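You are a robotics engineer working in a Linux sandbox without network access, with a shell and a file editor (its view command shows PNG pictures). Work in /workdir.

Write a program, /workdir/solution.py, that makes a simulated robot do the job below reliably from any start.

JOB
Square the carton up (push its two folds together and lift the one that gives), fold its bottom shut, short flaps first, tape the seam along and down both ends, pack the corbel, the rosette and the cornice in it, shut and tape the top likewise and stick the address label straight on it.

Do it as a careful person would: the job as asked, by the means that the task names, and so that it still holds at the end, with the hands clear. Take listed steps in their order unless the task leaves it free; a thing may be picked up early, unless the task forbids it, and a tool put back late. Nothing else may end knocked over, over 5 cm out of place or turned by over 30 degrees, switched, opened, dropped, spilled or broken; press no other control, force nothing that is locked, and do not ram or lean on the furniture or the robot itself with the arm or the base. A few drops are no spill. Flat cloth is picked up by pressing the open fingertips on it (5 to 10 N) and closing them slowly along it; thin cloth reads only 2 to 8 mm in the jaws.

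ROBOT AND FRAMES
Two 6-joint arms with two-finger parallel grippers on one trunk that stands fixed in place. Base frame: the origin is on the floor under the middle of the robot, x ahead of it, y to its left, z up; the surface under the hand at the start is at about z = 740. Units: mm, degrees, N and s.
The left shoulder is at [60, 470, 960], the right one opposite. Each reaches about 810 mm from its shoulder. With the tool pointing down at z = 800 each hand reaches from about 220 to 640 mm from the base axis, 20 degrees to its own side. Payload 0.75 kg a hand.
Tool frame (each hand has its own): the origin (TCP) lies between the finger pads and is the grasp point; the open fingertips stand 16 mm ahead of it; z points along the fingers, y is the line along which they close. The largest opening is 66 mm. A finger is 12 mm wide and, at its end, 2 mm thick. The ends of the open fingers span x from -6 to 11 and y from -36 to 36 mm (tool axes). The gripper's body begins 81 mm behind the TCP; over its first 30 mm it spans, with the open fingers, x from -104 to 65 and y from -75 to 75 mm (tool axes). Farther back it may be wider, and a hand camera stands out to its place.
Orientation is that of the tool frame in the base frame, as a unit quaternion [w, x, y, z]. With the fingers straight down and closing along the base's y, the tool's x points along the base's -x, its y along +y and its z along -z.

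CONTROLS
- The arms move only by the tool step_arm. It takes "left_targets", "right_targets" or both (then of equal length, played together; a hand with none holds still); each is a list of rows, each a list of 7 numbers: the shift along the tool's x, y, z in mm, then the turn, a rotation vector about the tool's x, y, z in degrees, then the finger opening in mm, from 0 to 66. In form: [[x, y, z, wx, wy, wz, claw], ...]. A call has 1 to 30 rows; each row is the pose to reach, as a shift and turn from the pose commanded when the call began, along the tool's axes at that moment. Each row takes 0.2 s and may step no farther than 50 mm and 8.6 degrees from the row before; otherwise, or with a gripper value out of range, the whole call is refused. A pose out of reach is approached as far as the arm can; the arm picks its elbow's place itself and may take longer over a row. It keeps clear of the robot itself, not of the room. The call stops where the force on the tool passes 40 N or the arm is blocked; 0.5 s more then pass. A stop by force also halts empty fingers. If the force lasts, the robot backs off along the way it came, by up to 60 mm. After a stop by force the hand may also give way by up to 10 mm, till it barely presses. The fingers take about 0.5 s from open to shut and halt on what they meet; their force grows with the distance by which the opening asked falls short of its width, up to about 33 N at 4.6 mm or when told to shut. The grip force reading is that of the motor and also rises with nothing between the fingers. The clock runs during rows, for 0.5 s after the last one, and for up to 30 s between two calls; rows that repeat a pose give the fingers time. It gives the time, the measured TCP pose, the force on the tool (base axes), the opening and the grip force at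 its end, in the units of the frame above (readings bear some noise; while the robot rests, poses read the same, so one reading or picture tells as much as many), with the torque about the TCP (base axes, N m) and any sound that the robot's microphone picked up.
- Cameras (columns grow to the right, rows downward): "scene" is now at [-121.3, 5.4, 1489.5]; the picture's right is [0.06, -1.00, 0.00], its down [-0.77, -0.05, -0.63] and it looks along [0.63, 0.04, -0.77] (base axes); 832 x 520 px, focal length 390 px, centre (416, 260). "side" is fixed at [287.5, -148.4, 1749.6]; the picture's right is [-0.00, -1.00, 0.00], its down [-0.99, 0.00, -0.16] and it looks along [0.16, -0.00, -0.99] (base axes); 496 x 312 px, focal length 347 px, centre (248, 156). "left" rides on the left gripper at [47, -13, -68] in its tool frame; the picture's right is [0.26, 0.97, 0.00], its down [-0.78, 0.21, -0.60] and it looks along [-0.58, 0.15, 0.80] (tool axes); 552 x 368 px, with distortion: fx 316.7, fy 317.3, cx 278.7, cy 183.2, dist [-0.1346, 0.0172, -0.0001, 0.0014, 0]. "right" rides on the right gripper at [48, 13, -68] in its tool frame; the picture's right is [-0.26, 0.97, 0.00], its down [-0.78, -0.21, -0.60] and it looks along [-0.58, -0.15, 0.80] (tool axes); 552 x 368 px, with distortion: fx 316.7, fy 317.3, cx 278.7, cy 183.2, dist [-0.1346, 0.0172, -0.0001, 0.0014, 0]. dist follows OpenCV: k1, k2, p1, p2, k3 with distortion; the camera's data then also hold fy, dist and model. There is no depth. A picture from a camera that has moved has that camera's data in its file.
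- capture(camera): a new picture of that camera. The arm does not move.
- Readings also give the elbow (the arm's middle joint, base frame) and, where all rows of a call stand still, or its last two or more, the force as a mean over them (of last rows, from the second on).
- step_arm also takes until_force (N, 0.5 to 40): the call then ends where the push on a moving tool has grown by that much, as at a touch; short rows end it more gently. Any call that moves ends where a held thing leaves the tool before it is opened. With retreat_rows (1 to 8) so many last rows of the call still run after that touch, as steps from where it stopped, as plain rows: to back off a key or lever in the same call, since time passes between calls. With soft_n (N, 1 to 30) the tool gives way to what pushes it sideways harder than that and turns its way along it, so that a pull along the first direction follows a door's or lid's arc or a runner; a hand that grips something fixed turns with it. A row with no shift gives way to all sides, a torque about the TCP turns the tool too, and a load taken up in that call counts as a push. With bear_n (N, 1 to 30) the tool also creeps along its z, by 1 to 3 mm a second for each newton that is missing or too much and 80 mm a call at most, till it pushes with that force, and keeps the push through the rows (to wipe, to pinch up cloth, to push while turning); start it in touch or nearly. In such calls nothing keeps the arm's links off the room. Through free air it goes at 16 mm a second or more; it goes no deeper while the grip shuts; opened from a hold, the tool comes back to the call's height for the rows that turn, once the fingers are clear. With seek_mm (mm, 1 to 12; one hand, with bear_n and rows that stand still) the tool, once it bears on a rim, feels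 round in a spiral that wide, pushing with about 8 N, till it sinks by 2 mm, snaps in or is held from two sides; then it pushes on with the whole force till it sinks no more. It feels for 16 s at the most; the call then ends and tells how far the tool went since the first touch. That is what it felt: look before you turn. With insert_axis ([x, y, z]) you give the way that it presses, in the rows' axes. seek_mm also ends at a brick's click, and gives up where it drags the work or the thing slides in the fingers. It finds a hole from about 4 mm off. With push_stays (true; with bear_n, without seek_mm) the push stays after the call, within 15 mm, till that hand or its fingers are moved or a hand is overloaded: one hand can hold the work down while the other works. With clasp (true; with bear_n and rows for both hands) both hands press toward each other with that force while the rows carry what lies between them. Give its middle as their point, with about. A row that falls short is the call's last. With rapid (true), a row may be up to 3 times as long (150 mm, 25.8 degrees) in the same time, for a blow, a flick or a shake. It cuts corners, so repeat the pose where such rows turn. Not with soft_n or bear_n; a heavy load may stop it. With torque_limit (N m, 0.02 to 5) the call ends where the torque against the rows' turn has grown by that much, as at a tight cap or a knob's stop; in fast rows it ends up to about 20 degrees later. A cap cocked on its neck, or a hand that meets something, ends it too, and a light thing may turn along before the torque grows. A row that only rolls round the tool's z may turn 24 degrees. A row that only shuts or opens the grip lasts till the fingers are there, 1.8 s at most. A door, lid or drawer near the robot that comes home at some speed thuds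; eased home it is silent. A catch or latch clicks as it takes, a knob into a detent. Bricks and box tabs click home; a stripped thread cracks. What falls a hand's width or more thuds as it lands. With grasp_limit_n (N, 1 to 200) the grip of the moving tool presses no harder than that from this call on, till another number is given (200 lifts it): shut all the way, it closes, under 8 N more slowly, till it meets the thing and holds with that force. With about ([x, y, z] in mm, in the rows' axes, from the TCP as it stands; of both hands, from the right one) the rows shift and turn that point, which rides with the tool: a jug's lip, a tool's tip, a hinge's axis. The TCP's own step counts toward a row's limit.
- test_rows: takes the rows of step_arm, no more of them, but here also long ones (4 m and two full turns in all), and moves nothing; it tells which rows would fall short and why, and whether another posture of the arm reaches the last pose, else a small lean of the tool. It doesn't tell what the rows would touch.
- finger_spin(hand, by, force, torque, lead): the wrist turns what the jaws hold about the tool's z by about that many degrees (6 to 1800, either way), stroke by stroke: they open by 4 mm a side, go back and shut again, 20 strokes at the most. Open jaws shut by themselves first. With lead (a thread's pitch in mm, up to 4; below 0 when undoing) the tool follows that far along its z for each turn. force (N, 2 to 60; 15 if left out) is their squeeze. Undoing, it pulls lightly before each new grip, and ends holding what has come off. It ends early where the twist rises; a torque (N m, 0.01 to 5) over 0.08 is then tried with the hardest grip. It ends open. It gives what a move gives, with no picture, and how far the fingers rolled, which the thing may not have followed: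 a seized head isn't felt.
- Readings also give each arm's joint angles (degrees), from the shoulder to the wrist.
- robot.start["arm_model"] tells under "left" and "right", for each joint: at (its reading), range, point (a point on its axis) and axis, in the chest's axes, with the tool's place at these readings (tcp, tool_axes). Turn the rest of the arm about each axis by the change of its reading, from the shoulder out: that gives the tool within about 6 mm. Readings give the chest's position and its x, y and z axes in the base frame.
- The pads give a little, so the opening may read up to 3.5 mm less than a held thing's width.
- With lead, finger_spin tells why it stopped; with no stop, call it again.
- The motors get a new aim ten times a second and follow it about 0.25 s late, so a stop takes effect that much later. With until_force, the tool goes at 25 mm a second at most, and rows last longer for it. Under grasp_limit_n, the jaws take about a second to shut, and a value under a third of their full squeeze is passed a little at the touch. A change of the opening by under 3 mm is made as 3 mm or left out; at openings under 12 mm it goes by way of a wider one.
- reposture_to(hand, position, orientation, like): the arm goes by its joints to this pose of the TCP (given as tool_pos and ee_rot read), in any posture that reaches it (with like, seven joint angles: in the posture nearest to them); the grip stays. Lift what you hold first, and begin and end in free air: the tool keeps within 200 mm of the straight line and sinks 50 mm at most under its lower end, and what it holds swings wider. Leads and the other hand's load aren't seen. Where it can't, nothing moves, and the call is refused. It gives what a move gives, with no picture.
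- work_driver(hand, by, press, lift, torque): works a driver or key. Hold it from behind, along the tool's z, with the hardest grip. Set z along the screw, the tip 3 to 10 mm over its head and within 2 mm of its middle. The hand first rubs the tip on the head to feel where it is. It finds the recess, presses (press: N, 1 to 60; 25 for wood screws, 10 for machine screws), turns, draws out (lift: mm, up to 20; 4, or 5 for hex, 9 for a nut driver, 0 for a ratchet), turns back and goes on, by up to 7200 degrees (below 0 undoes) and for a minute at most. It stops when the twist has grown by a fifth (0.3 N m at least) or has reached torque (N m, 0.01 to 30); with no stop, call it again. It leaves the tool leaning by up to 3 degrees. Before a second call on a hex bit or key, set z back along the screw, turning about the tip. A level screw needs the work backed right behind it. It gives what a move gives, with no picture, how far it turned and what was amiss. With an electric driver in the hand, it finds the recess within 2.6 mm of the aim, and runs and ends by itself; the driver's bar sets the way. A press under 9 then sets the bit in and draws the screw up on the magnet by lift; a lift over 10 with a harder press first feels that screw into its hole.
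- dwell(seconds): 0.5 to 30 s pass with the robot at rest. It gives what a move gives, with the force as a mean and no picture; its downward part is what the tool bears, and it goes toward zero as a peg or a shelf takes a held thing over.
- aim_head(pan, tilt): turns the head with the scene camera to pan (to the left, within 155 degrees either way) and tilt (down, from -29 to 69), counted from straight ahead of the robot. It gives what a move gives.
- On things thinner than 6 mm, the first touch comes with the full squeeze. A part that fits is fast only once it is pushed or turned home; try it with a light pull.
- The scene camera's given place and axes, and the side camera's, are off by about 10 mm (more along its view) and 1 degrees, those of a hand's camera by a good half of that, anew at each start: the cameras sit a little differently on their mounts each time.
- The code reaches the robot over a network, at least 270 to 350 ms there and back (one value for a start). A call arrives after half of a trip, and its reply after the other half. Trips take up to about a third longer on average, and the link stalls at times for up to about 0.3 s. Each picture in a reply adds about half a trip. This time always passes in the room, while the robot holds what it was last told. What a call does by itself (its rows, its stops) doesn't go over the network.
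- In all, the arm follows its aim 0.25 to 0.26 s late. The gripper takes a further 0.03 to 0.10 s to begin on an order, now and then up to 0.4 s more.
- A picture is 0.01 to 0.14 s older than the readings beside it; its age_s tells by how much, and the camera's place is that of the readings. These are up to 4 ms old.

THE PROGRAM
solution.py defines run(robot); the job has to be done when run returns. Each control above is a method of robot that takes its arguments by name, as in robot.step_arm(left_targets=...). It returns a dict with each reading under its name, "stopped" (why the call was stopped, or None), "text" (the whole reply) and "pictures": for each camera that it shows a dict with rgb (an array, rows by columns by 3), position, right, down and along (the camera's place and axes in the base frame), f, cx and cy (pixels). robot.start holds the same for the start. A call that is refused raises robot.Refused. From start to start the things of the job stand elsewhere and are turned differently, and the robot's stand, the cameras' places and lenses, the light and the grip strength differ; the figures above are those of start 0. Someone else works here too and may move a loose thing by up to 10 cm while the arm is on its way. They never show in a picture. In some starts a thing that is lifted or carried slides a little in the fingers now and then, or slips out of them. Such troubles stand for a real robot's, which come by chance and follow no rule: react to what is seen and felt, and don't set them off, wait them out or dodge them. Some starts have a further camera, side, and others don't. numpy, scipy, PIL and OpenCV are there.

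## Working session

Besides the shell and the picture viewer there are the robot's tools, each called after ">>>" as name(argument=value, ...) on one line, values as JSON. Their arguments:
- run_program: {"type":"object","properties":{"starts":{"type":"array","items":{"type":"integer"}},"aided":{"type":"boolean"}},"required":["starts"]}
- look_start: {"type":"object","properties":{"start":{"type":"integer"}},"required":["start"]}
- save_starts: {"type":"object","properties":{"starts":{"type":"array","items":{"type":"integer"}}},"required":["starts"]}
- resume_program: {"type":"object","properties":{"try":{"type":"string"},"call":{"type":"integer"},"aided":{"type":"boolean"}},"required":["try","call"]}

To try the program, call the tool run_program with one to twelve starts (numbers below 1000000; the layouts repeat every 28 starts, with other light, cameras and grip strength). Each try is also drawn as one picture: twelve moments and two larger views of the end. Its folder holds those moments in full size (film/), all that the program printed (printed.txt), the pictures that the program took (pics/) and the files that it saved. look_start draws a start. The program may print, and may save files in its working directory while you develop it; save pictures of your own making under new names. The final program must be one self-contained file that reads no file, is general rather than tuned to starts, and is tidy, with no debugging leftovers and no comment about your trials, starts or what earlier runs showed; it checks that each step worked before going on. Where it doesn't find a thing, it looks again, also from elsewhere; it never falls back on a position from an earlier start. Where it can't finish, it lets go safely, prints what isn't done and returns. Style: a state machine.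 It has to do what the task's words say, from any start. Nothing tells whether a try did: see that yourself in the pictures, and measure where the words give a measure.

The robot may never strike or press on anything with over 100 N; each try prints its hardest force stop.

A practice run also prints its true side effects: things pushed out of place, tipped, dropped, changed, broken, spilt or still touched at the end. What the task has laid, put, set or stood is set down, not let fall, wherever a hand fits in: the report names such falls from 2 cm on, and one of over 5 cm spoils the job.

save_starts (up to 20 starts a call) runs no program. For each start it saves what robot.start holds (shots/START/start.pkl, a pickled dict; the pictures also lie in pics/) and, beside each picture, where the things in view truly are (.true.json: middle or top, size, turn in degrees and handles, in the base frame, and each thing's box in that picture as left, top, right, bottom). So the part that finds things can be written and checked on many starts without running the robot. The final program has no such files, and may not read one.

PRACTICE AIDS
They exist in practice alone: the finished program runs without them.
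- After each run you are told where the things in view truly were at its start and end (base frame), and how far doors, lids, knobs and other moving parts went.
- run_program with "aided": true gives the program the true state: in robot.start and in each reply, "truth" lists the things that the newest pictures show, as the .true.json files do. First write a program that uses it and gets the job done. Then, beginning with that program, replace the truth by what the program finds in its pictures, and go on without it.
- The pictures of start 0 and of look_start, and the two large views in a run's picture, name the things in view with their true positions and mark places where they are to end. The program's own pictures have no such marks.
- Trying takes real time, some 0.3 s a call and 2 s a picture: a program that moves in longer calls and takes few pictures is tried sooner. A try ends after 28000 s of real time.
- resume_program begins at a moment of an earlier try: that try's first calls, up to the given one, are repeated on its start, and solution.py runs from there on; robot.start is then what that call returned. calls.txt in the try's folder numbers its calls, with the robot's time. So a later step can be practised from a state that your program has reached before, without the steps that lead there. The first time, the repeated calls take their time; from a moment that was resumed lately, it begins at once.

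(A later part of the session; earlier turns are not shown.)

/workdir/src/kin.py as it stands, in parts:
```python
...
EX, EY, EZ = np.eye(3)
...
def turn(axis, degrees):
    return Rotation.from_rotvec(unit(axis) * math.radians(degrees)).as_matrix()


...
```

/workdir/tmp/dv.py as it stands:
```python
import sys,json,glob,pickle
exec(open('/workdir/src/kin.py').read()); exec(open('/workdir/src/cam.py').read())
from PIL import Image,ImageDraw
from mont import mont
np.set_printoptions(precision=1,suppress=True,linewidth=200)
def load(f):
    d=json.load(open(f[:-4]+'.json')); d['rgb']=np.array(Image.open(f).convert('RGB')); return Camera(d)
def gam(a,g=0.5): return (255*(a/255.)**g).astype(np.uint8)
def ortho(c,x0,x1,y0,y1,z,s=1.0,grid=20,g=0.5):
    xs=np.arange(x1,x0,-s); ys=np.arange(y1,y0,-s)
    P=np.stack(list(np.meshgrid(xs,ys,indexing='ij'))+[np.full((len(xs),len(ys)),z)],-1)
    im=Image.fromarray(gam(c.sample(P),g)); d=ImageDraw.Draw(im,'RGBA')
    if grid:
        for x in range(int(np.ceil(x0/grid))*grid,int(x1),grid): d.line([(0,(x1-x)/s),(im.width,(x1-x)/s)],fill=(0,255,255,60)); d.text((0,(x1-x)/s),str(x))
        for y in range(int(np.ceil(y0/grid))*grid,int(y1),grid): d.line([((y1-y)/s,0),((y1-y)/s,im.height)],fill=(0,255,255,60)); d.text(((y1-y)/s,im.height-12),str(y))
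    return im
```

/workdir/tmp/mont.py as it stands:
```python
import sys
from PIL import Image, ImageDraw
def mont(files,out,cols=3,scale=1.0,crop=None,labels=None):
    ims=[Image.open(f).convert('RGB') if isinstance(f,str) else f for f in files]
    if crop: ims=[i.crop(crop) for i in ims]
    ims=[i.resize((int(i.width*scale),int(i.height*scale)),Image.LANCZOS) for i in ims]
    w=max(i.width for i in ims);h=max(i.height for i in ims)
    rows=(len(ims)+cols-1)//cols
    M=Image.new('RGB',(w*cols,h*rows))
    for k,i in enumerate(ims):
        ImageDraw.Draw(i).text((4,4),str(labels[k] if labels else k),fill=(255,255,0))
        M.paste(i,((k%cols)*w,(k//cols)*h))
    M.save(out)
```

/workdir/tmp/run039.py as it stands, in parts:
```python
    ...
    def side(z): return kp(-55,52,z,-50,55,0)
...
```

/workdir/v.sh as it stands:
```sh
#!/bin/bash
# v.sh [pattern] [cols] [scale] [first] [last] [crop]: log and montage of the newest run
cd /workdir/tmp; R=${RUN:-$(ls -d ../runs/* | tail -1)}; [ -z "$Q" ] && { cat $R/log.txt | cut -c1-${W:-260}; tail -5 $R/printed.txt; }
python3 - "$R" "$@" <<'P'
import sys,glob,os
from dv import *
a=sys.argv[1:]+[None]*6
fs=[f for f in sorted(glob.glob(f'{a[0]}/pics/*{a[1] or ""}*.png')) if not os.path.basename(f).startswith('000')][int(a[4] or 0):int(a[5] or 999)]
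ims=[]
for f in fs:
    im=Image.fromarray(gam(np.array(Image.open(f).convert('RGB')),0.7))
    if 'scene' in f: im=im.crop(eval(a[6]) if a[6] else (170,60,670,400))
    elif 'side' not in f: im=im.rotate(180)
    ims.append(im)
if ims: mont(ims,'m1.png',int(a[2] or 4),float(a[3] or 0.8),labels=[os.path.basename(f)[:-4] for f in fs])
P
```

>>> resume_program(try="runs/045_start15", call=319, aided=true)

```text
start 15: the program ran to its end; ended at 570 s after 36 calls; force stops 0; side effects: none; picture: runs/046_start15/film.png
truly, at the start (base frame, mm): corbel middle [631.0, -51.0, 765.0], turned -94.0 degrees; carton inside top [398.0, -140.0, 818.0], turned -90.0 degrees; rosette middle [560.0, 111.0, 751.0], turned -10.0 degrees; cornice middle [644.0, -221.0, 757.0], turned -154.0 degrees; address label middle [635.0, -365.0, 815.0], turned -90.0 degrees; mould stock middle [485.0, 760.0, 811.0], turned -90.0 degrees; mould slipper middle [405.0, 560.0, 800.0], turned -90.0 degrees; zinc cornice profile middle [485.0, 820.0, 794.0], turned -90.0 degrees; carton back bottom flap middle [354.0, -290.0, 751.0], turned to 0.0 degrees (shut 90.0, open 0.0); carton back wall middle [440.0, -290.0, 751.0], turned to 178.0 degrees (shut 90.0, open 0.0); packing piece middle [420.0, 880.0, 805.0], turned -90.0 degrees; carton back top flap middle [526.0, -290.0, 751.0], turned to 0.0 degrees (shut 90.0, open 0.0); red tape gun middle [449.0, -521.0, 769.0], turned 2.0 degrees; carton front bottom flap middle [354.0, -140.0, 742.0], turned to 0.0 degrees (shut 90.0, open 0.0); red pillar middle [455.0, 360.0, 784.0], turned -90.0 degrees; carton left bottom flap middle [358.0, -110.0, 748.0], turned to 0.0 degrees (shut 90.0, open 0.0)
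truly, at the end (base frame, mm): carton middle [313.0, -119.0, 790.0], turned 89.0 degrees; corbel middle [631.0, -51.0, 765.0], turned -94.0 degrees; rosette middle [560.0, 111.0, 751.0], turned -10.0 degrees; cornice middle [644.0, -221.0, 757.0], turned -154.0 degrees; address label middle [635.0, -365.0, 815.0], turned -90.0 degrees; carton right top flap middle [391.0, -10.0, 873.0], turned to -0.0 degrees (shut 90.0, open 0.0); carton left top flap middle [388.0, -224.0, 873.0], turned to 0.0 degrees (shut 90.0, open 0.0); carton right wall middle [392.0, -10.0, 790.0], turned to 87.5 degrees (shut 90.0, open 0.0); carton left wall middle [389.0, -224.0, 790.0], turned to 87.5 degrees (shut 90.0, open 0.0); carton back top flap middle [468.0, -115.0, 877.0], turned to -1.4 degrees (shut 90.0, open 0.0); carton front top flap middle [313.0, -119.0, 876.0], turned to 0.3 degrees (shut 90.0, open 0.0); carton right bottom flap middle [393.0, -49.0, 746.0], turned to 90.0 degrees (shut 90.0, open 0.0); carton left bottom flap middle [388.0, -186.0, 746.0], turned to 90.0 degrees (shut 90.0, open 0.0); carton back wall middle [467.0, -115.0, 790.0], turned to 92.5 degrees (shut 90.0, open 0.0); brass wing nut middle [370.0, 228.0, 750.0], turned -90.0 degrees; brass wing nut middle [440.0, 228.0, 750.0], turned -90.0 degrees
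truly, parts that move: carton back bottom flap turns from 90 (shut) to 0 (open) degrees: 0 at the start, 0 to 90.1 on the way, 89.8 at the end; carton back wall turns from 90 (shut) to 0 (open) degrees: 178 at the start, 92.5 to 178 on the way, 92.5 at the end; carton back top flap turns from 90 (shut) to 0 (open) degrees: 0 at the start, -1.6 to 1.6 on the way, -1.4 at the end; carton front bottom flap turns from 90 (shut) to 0 (open) degrees: 0 at the start, 0 to 90.4 on the way, 90.3 at the end; carton left bottom flap turns from 90 (shut) to 0 (open) degrees: 0 at the start, 0 to 93.7 on the way, 90 at the end; carton left wall turns from 90 (shut) to 0 (open) degrees: 87.5 at the start, 87.5 to 87.5 on the way, 87.5 at the end; carton right wall turns from 90 (shut) to 0 (open) degrees: 87.5 at the start, 87.5 to 87.5 on the way, 87.5 at the end; carton right bottom flap turns from 90 (shut) to 0 (open) degrees: 91.2 at the start, 90 to 91.2 on the way, 90 at the end
```

```bash
cd /workdir && W=200 ./v.sh "" 5 0.7 0 99 "(280,100,680,360)"
```

```text
#331 by: c[494, -163, 864] y93.0 t90 L=88 B=92 R=88 b[92 90 90 90 ] t[0 -0 -1? 1 ]  | l e[-2  0 -1] F[ 0  0 -6] r e[-1  0  0] F[ 7  0 -8]
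#333 clasp: c[501, -166, 864] y94.0 t90 L=88 B=92 R=88 b[92 90 90 90 ] t[0 -0 -1? -2 ]  | l e[-3 -3  7] F[-11  23   9] r e[ 6 -8  1] F[  8 -14  -7]
#335 lift: c[503, -166, 888] y94.0 t90 L=88 B=92 R=88 b[91 90 90 90 ] t[0 -0 -1? -2 ]  | l e[-1 -3 -6] F[  5   5 -10] r e[ 7 -8  3] F[  9 -12  -5]
#337 top: c[483, -126, 930] y92.0 t90 L=88 B=92 R=88 b[91 90 90 90 ] t[0 -0 -1? -2 ]  | l e[-5 -4 -1] F[ 8  3 -7] r e[ 6 -8  1] F[  8 -10  -7]
#339 roll: c[434, -124, 1002] y91.0 t150 L=88 B=92 R=88 b[90 90 90 90 ] t[0 -0 0 -2? ]  | l e[-6 -1 -1] F[ 7  3 -9] r e[ 4 -5  5] F[  5 -10  -4]
#341 roll: c[350, -120, 996] y89.0 t151 L=88 B=92 R=88 b[90 90 90 90 ] t[0 -0 0 -2? ]  | l e[ 2  3 -2] F[ 6  4 -7] r e[ 1 -1  6] F[  1 -10  -2]
#343 roll: c[313, -119, 919] y89.0 t91 L=88 B=92 R=88 b[90 90 90 90 ] t[0 -0 0? -1 ]  | l e[5 5 0] F[ 4  6 -5] r e[-4  1  5] F[ 3 -9 -5]
#345 tilt: c[315, -120, 918] y89.0 t90 L=88 B=92 R=88 b[90 90 90 90 ] t[0 -0 0? -1 ]  | l e[5 3 0] F[ 2  8 -7] r e[0 2 4] F[ 1 -7 -7]
#347 low: c[315, -118, 807] y89.0 t90 L=88 B=92 R=88 b[90 90 90 90 ] t[0 -0 0 -1 ]  | l e[6 4 4] F[-7 16  5] r e[-2  3  2] F[ -6 -11   4]
#349 down: c[315, -118, 793] y89.0 t90 L=88 B=92 R=88 b[90 90 90 90 ] t[0 -0 0 -1 ]  | l e[7 4 6] F[-7 18  6] r e[-1  3  2] F[ -7 -10   6]
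#351 free: c[313, -119, 790] y89.0 t90 L=88 B=92 R=88 b[90 90 90 90 ] t[0 -0 0 -1 ]  | l e[2 1 0] F[ 8 -7 -9] r e[1 2 2] F[ 6  1 -8]
#354 up: c[313, -119, 790] y89.0 t90 L=88 B=92 R=88 b[90 90 90? 90? ] t[0 -0 0 -1 ]  | l e[0 1 0] F[ 0  0 -7] r e[-1 -1  0] F[ 9  0 -4]
MARK upright call 355
```

View /workdir/tmp/m1.png

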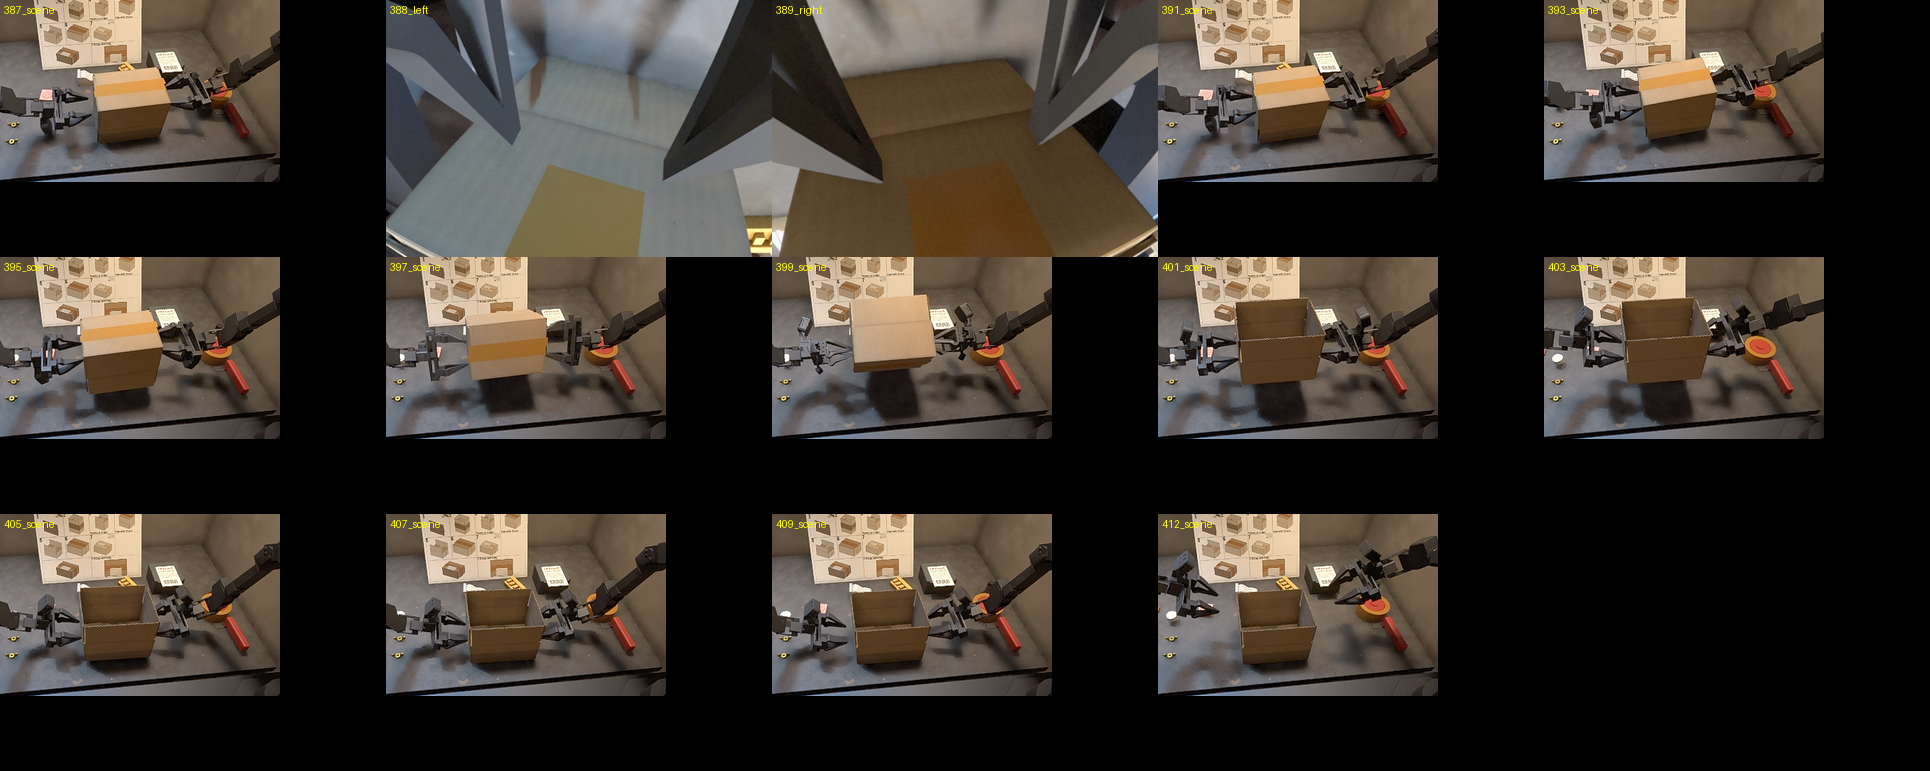

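```bash
cd /workdir && cp tmp/run.py tmp/run046.py
cd tmp && cat g2.py && python3 - <<'E'
from dv import *
import json,glob
def truth(n):
    t={}
    for f in glob.glob(f'/workdir/shots/{n}/pics/*.true.json'):
        d=json.load(open(f))
        for x in (d if isinstance(d,list) else d.get('things',d)):
            t[x['name']]=x
    return t
S=0.5
ims=[]
for n in range(28):
    t=truth(n)
    im=Image.new('RGB',(int(1150*S*0.6),int(700*S*0.6)),'white'); d=ImageDraw.Draw(im); k=S*0.6
    def P(x,y): return ((450-y)*k,(850-x)*k)
    for x in range(200,900,100): d.line([P(x,450),P(x,-700)],fill=(225,225,225))
    for y in range(-700,500,100): d.line([P(150,y),P(850,y)],fill=(225,225,225) if y else (150,150,150))
    for nm,o in t.items():
        if 'size' not in o or 'yaw' not in o: continue
        c=o['centre']; a,b=o['size'][0]/2,o['size'][1]/2; R=turn(EZ,o['yaw'])[:2,:2]
        if nm=='carton': pts=[(-105,-123),(255,-123),(255,123),(-105,123)]
        elif nm.startswith('carton'): continue
        else: pts=[(-a,-b),(a,-b),(a,b),(-a,b)]
        col={'corbel':'blue','rosette':'magenta','cornice':'orange','carton':'brown','red tape gun':'red','address label':'green'}.get(nm,'gray')
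        d.polygon([P(*(R@p+c[:2])) for p in pts],outline=col,fill=col if nm in('corbel','rosette','cornice') else None)
    d.text((2,2),str(n),fill='black'); ims.append(im)
mont(ims,'m1.png',5,1,labels=['']*28)
t=truth(0)
for k in ('corbel','rosette','cornice'): print(t[k])
E
```

```text
from geo import *
import json,glob
def truth(n):
    T={}
    for f in glob.glob(f'../shots/{n}/pics/*.true.json'):
        d=json.load(open(f))
        for t in (d if isinstance(d,list) else d.get('things',d)): T[t['name']]=t
    return T
if __name__=='__main__':
  for n in range(28):
    t=truth(n).get('red tape gun')
    if not t: print(n,'none'); continue
    Gw=pose(t['centre'],turn(EZ,t['yaw']))@pose(vec(140.5,-49.5,0)); T=Gw@pose(vec(-192,32,-5),aim(180,0,0))
    print(n,t['centre'],t['yaw'],posture('right',T,1))Traceback (most recent call last):
  File "<stdin>", line 20, in <module>
KeyError: 'centre'
```

View /workdir/tmp/m1.png

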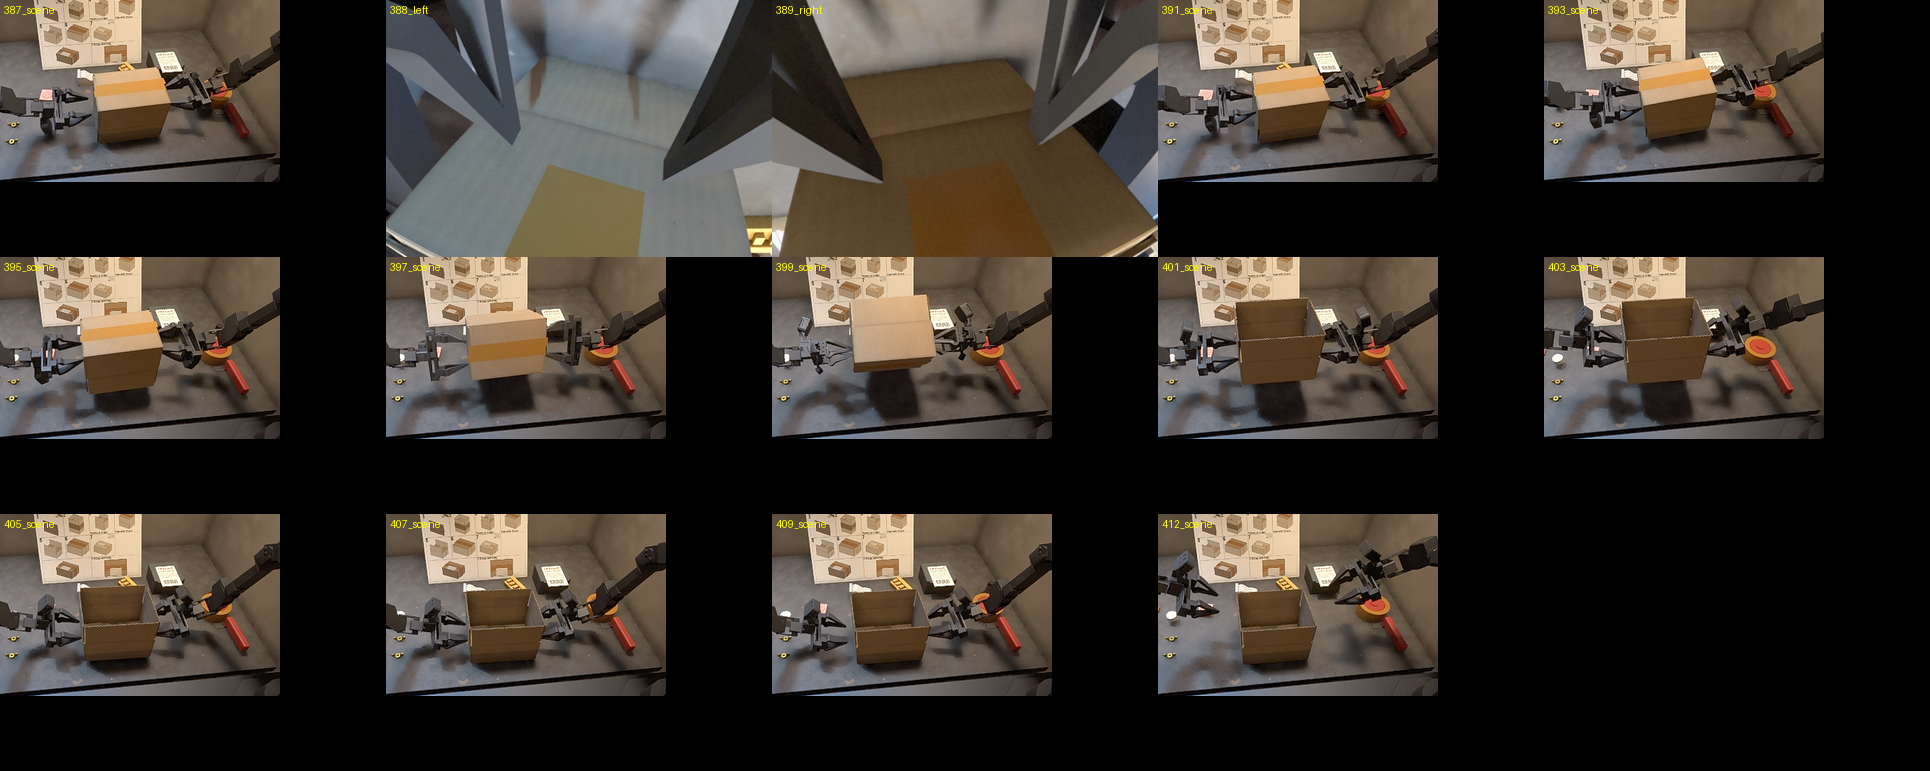

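```bash
cd /workdir/tmp && cat > lay.py <<'E'
from dv import *
from g2 import truth
ims=[]
for n in range(28):
    t=truth(n); k=0.34
    im=Image.new('RGB',(int(1100*k),int(700*k)),'white'); d=ImageDraw.Draw(im)
    def P(x,y): return ((400-y)*k,(850-x)*k)
    for x in range(200,900,100): d.line([P(x,450),P(x,-700)],fill=(225,225,225))
    for y in range(-700,500,100): d.line([P(150,y),P(850,y)],fill=(225,225,225) if y else (150,150,150))
    for nm,o in t.items():
        if 'size' not in o or 'yaw' not in o: continue
        c=o.get('centre') or o.get('top'); 
        if c is None: continue
        a,b=o['size'][0]/2,o['size'][1]/2; R=turn(EZ,o['yaw'])[:2,:2]
        if nm=='carton': pts=[(-105,-123),(255,-123),(255,123),(-105,123)]
        elif nm.startswith('carton'): continue
        else: pts=[(-a,-b),(a,-b),(a,b),(-a,b)]
        col={'corbel':'blue','rosette':'magenta','cornice':'orange','carton':'brown','red tape gun':'red','address label':'green'}.get(nm,'gray')
        d.polygon([P(*(R@p+c[:2])) for p in pts],outline=col,fill=col if nm in('corbel','rosette','cornice') else None)
    d.text((2,2),str(n),fill='black'); ims.append(im)
mont(ims,'m1.png',5,1,labels=['']*28)
t=truth(0)
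for k in ('corbel','rosette','cornice'): print(t[k])
print([ (k,v.get('centre'),v.get('size')) for k,v in t.items() if not k.startswith('carton') and v.get('centre',[0,999])[1]<420])
E
python3 lay.py
```

```text
{'name': 'corbel', 'centre': [402.0, -53.0, 765.0], 'size': [85.0, 48.0, 50.0], 'yaw': 178.0, 'tilt': 0, 'foot_top_z': [740.0, 790.0], 'box': [140, 38, 191, 116]}
{'name': 'rosette', 'centre': [329.0, 88.0, 751.0], 'size': [52.0, 52.0, 22.0], 'yaw': 141.0, 'tilt': 0, 'foot_top_z': [740.0, 762.0], 'box': [264, 18, 326, 84]}
{'name': 'cornice', 'centre': [544.0, 94.0, 757.0], 'size': [110.0, 44.0, 34.0], 'yaw': 46.0, 'tilt': 0, 'foot_top_z': [740.0, 774.0], 'box': [223, 153, 284, 220]}
[('corbel', [402.0, -53.0, 765.0], [85.0, 48.0, 50.0]), ('rosette', [329.0, 88.0, 751.0], [52.0, 52.0, 22.0]), ('cornice', [544.0, 94.0, 757.0], [110.0, 44.0, 34.0]), ('address label', [635.0, -415.0, 815.0], [76.0, 114.0, 0.0]), ('red tape gun', [448.0, -571.0, 769.0], [307.0, 125.0, 58.0]), ('label feeder', [661.0, -415.0, 777.0], [120.0, 118.0, 75.0])]
```

View /workdir/tmp/m1.png

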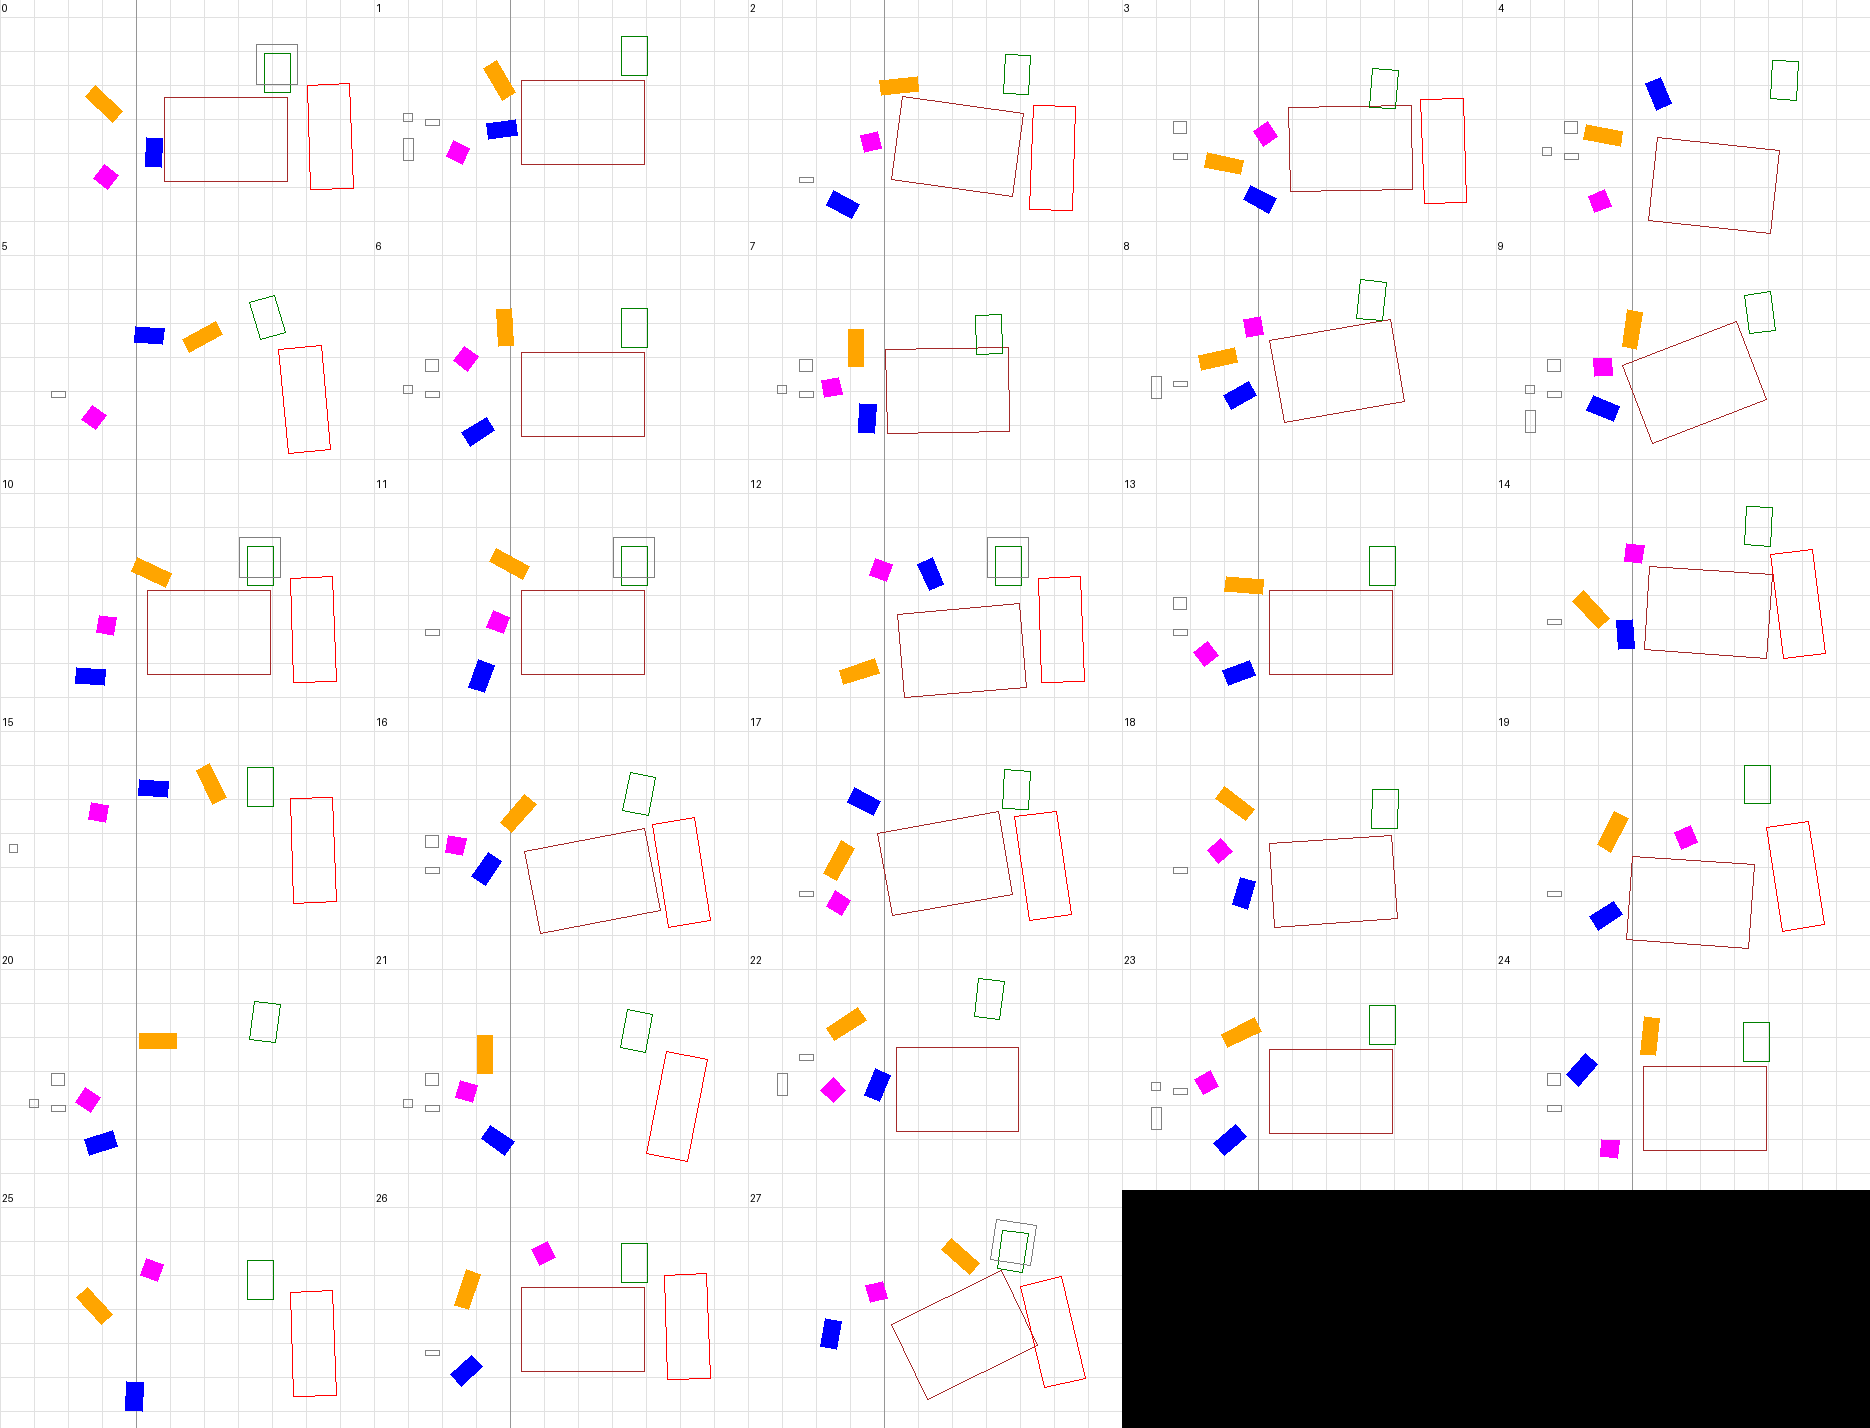

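```bash
cd /workdir/tmp && python3 - <<'E'
from dv import *
ims=[];L=[]
for n in (0,1,4,7,9,15,19,22,25):
    c=load(f'../shots/{n}/pics/000_scene.png'); ims.append(ortho(c,130,850,-720,700,740,2.2,100,0.6)); L.append(str(n))
mont(ims,'m1.png',3,1,labels=L)
E
```

```text
(no output)
```

View /workdir/tmp/m1.png

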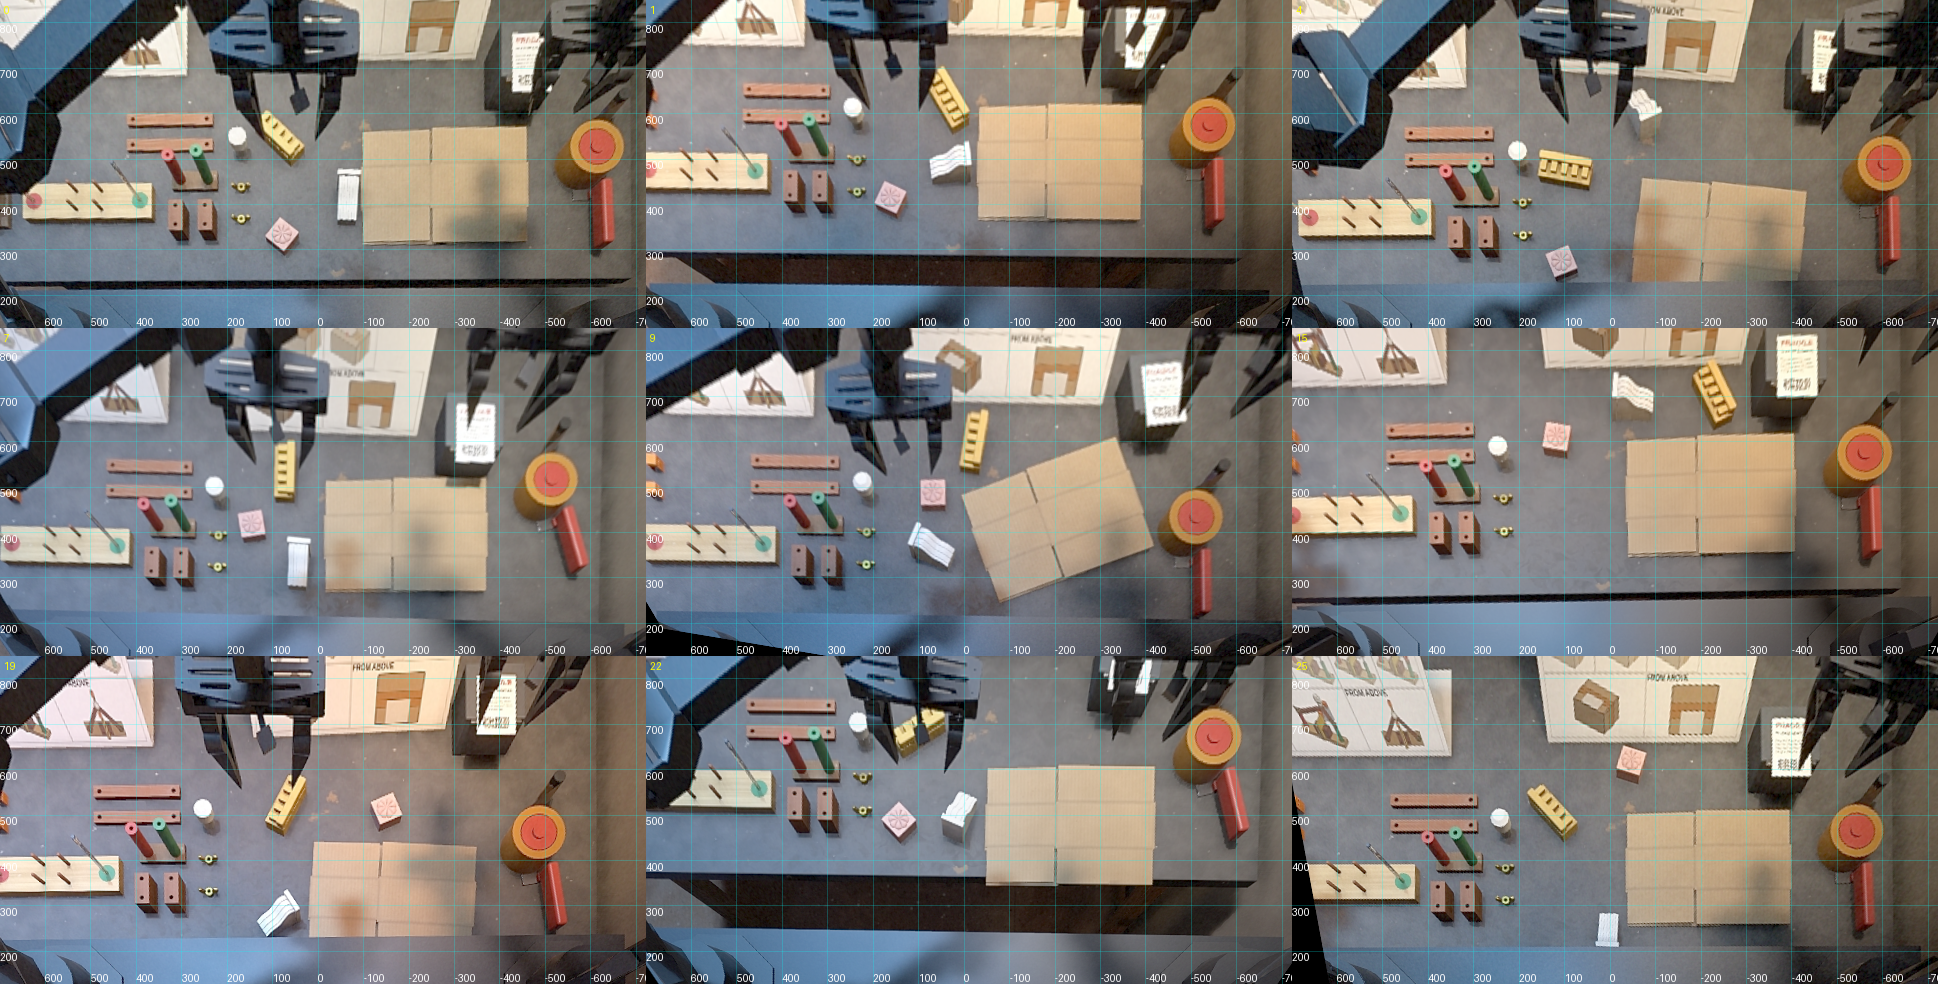

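```bash
cd /workdir/tmp && python3 - <<'E'
from dv import *
from g2 import truth
ims=[];L=[]
for n in range(28):
    c=load(f'../shots/{n}/pics/000_scene.png'); ims.append(ortho(c,130,900,-720,450,740,3.6,100,0.6)); L.append(str(n))
    t={}
    for f in glob.glob(f'../shots/{n}/pics/*.true.json'):
        d=json.load(open(f))
        for x in d: t.setdefault(x['name'],set()).add(tuple(x.get('centre',x.get('top',[0,0]))[:2]))
    print(n,{k:sorted(v) for k,v in t.items() if k in('brass wing nut','carton back wall','address label')})
mont(ims,'m1.png',6,1,labels=L)
E
```

```text
Traceback (most recent call last):
  File "<stdin>", line 9, in <module>
TypeError: string indices must be integers, not 'str'
```

View /workdir/tmp/m1.png

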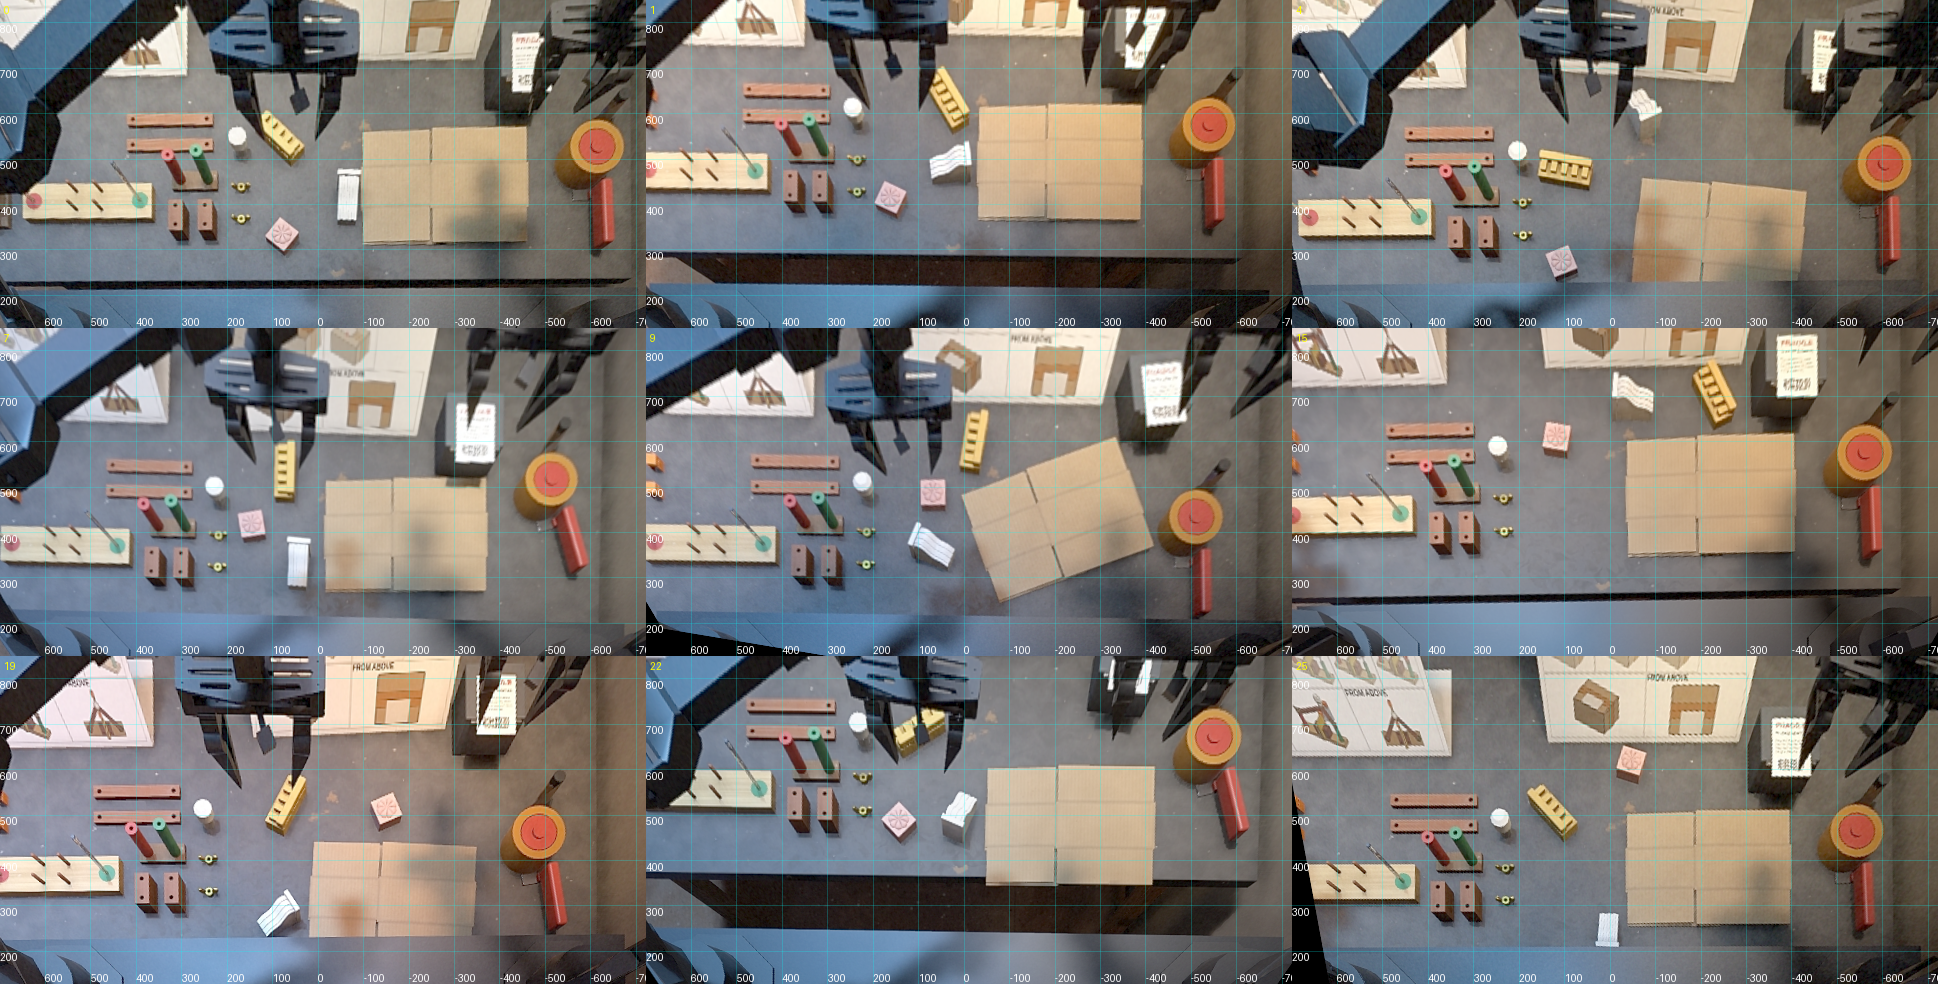

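```bash
cd /workdir/tmp && python3 - <<'E'
from dv import *
ims=[];L=[]
for n in range(28):
    c=load(f'../shots/{n}/pics/000_scene.png'); ims.append(ortho(c,130,900,-720,450,740,3.6,100,0.6)); L.append(str(n))
    t={}
    for f in glob.glob(f'../shots/{n}/pics/*.true.json'):
        d=json.load(open(f))
        for x in (d if isinstance(d,list) else d.get('things',d)): t.setdefault(x['name'],set()).add(tuple(int(v) for v in x.get('centre',x.get('top',[0,0]))[:2]))
    print(n,{k[:9]:sorted(v) for k,v in t.items() if k in('brass wing nut','carton back wall','address label','red tape gun')},len(glob.glob(f'../shots/{n}/pics/*side.png')))
mont(ims,'m2.png',6,1,labels=L)
E
```

```text
0 {'address l': [(635, -415)], 'carton ba': [(440, -340)], 'red tape ': [(448, -571)]} 1
1 {'address l': [(685, -365)], 'brass win': [(420, 228), (490, 228)], 'carton ba': [(490, -290)]} 1
2 {'address l': [(631, -391)], 'carton ba': [(409, -291)], 'red tape ': [(385, -496)], 'brass win': [(320, 228)]} 1
3 {'address l': [(589, -370)], 'carton ba': [(415, -348)], 'brass win': [(320, 228), (390, 228)], 'red tape ': [(406, -546)]} 1
4 {'address l': [(614, -449)], 'carton ba': [(295, -316)], 'brass win': [(320, 178), (390, 178)]} 1
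5 {'address l': [(617, -387)], 'carton ba': [(331, -201)], 'red tape ': [(376, -496)], 'brass win': [(320, 228), (390, 228)]} 1
6 {'address l': [(585, -365)], 'carton ba': [(390, -290)], 'brass win': [(320, 228), (390, 228)]} 1
7 {'address l': [(566, -309)], 'brass win': [(320, 228), (390, 228)], 'carton ba': [(403, -262)]} 1
8 {'address l': [(667, -334)], 'carton ba': [(471, -307)], 'brass win': [(420, 228)]} 1
9 {'address l': [(630, -376)], 'brass win': [(320, 228), (390, 228)], 'carton ba': [(450, -254)]} 1
10 {'address l': [(585, -365)], 'carton ba': [(390, -290)], 'red tape ': [(398, -521)]} 1
11 {'address l': [(585, -365)], 'carton ba': [(390, -290)], 'brass win': [(320, 228), (390, 228)]} 1
12 {'address l': [(585, -365)], 'carton ba': [(342, -303)], 'red tape ': [(398, -521)]} 1
13 {'address l': [(585, -365)], 'carton ba': [(390, -290)], 'brass win': [(320, 228), (390, 228)]} 1
14 {'address l': [(702, -372)], 'carton ba': [(444, -299)], 'red tape ': [(474, -489)], 'brass win': [(420, 228)]} 1
15 {'address l': [(635, -365)], 'carton ba': [(440, -290)], 'red tape ': [(449, -521)]} 1
16 {'address l': [(615, -380)], 'carton ba': [(373, -316)], 'brass win': [(320, 228), (390, 228)], 'red tape ': [(384, -504)]} 1
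17 {'address l': [(627, -389)], 'carton ba': [(424, -253)], 'brass win': [(320, 228)], 'red tape ': [(404, -468)]} 1
18 {'address l': [(571, -373)], 'carton ba': [(362, -296)], 'brass win': [(320, 228), (390, 228)]} 1
19 {'address l': [(643, -368)], 'carton ba': [(292, -247)], 'red tape ': [(373, -480)], 'brass win': [(320, 228)]} 1
20 {'address l': [(644, -379)], 'carton ba': [(408, -266)], 'brass win': [(320, 228), (390, 228)]} 1
21 {'address l': [(617, -372)], 'carton ba': [(398, -291)], 'red tape ': [(395, -491)], 'brass win': [(320, 228), (390, 228)]} 1
22 {'address l': [(712, -310)], 'carton ba': [(445, -291)], 'brass win': [(470, 228), (540, 228)]} 1
23 {'address l': [(635, -365)], 'carton ba': [(440, -290)], 'brass win': [(370, 228), (440, 228)]} 1
24 {'address l': [(585, -365)], 'carton ba': [(390, -290)], 'brass win': [(320, 228), (390, 228)]} 1
25 {'address l': [(585, -365)], 'carton ba': [(390, -290)], 'red tape ': [(398, -521)]} 1
26 {'address l': [(635, -365)], 'carton ba': [(440, -290)], 'brass win': [(370, 228)], 'red tape ': [(448, -521)]} 1
27 {'address l': [(670, -378)], 'carton ba': [(458, -303)], 'red tape ': [(432, -497)]} 1
```

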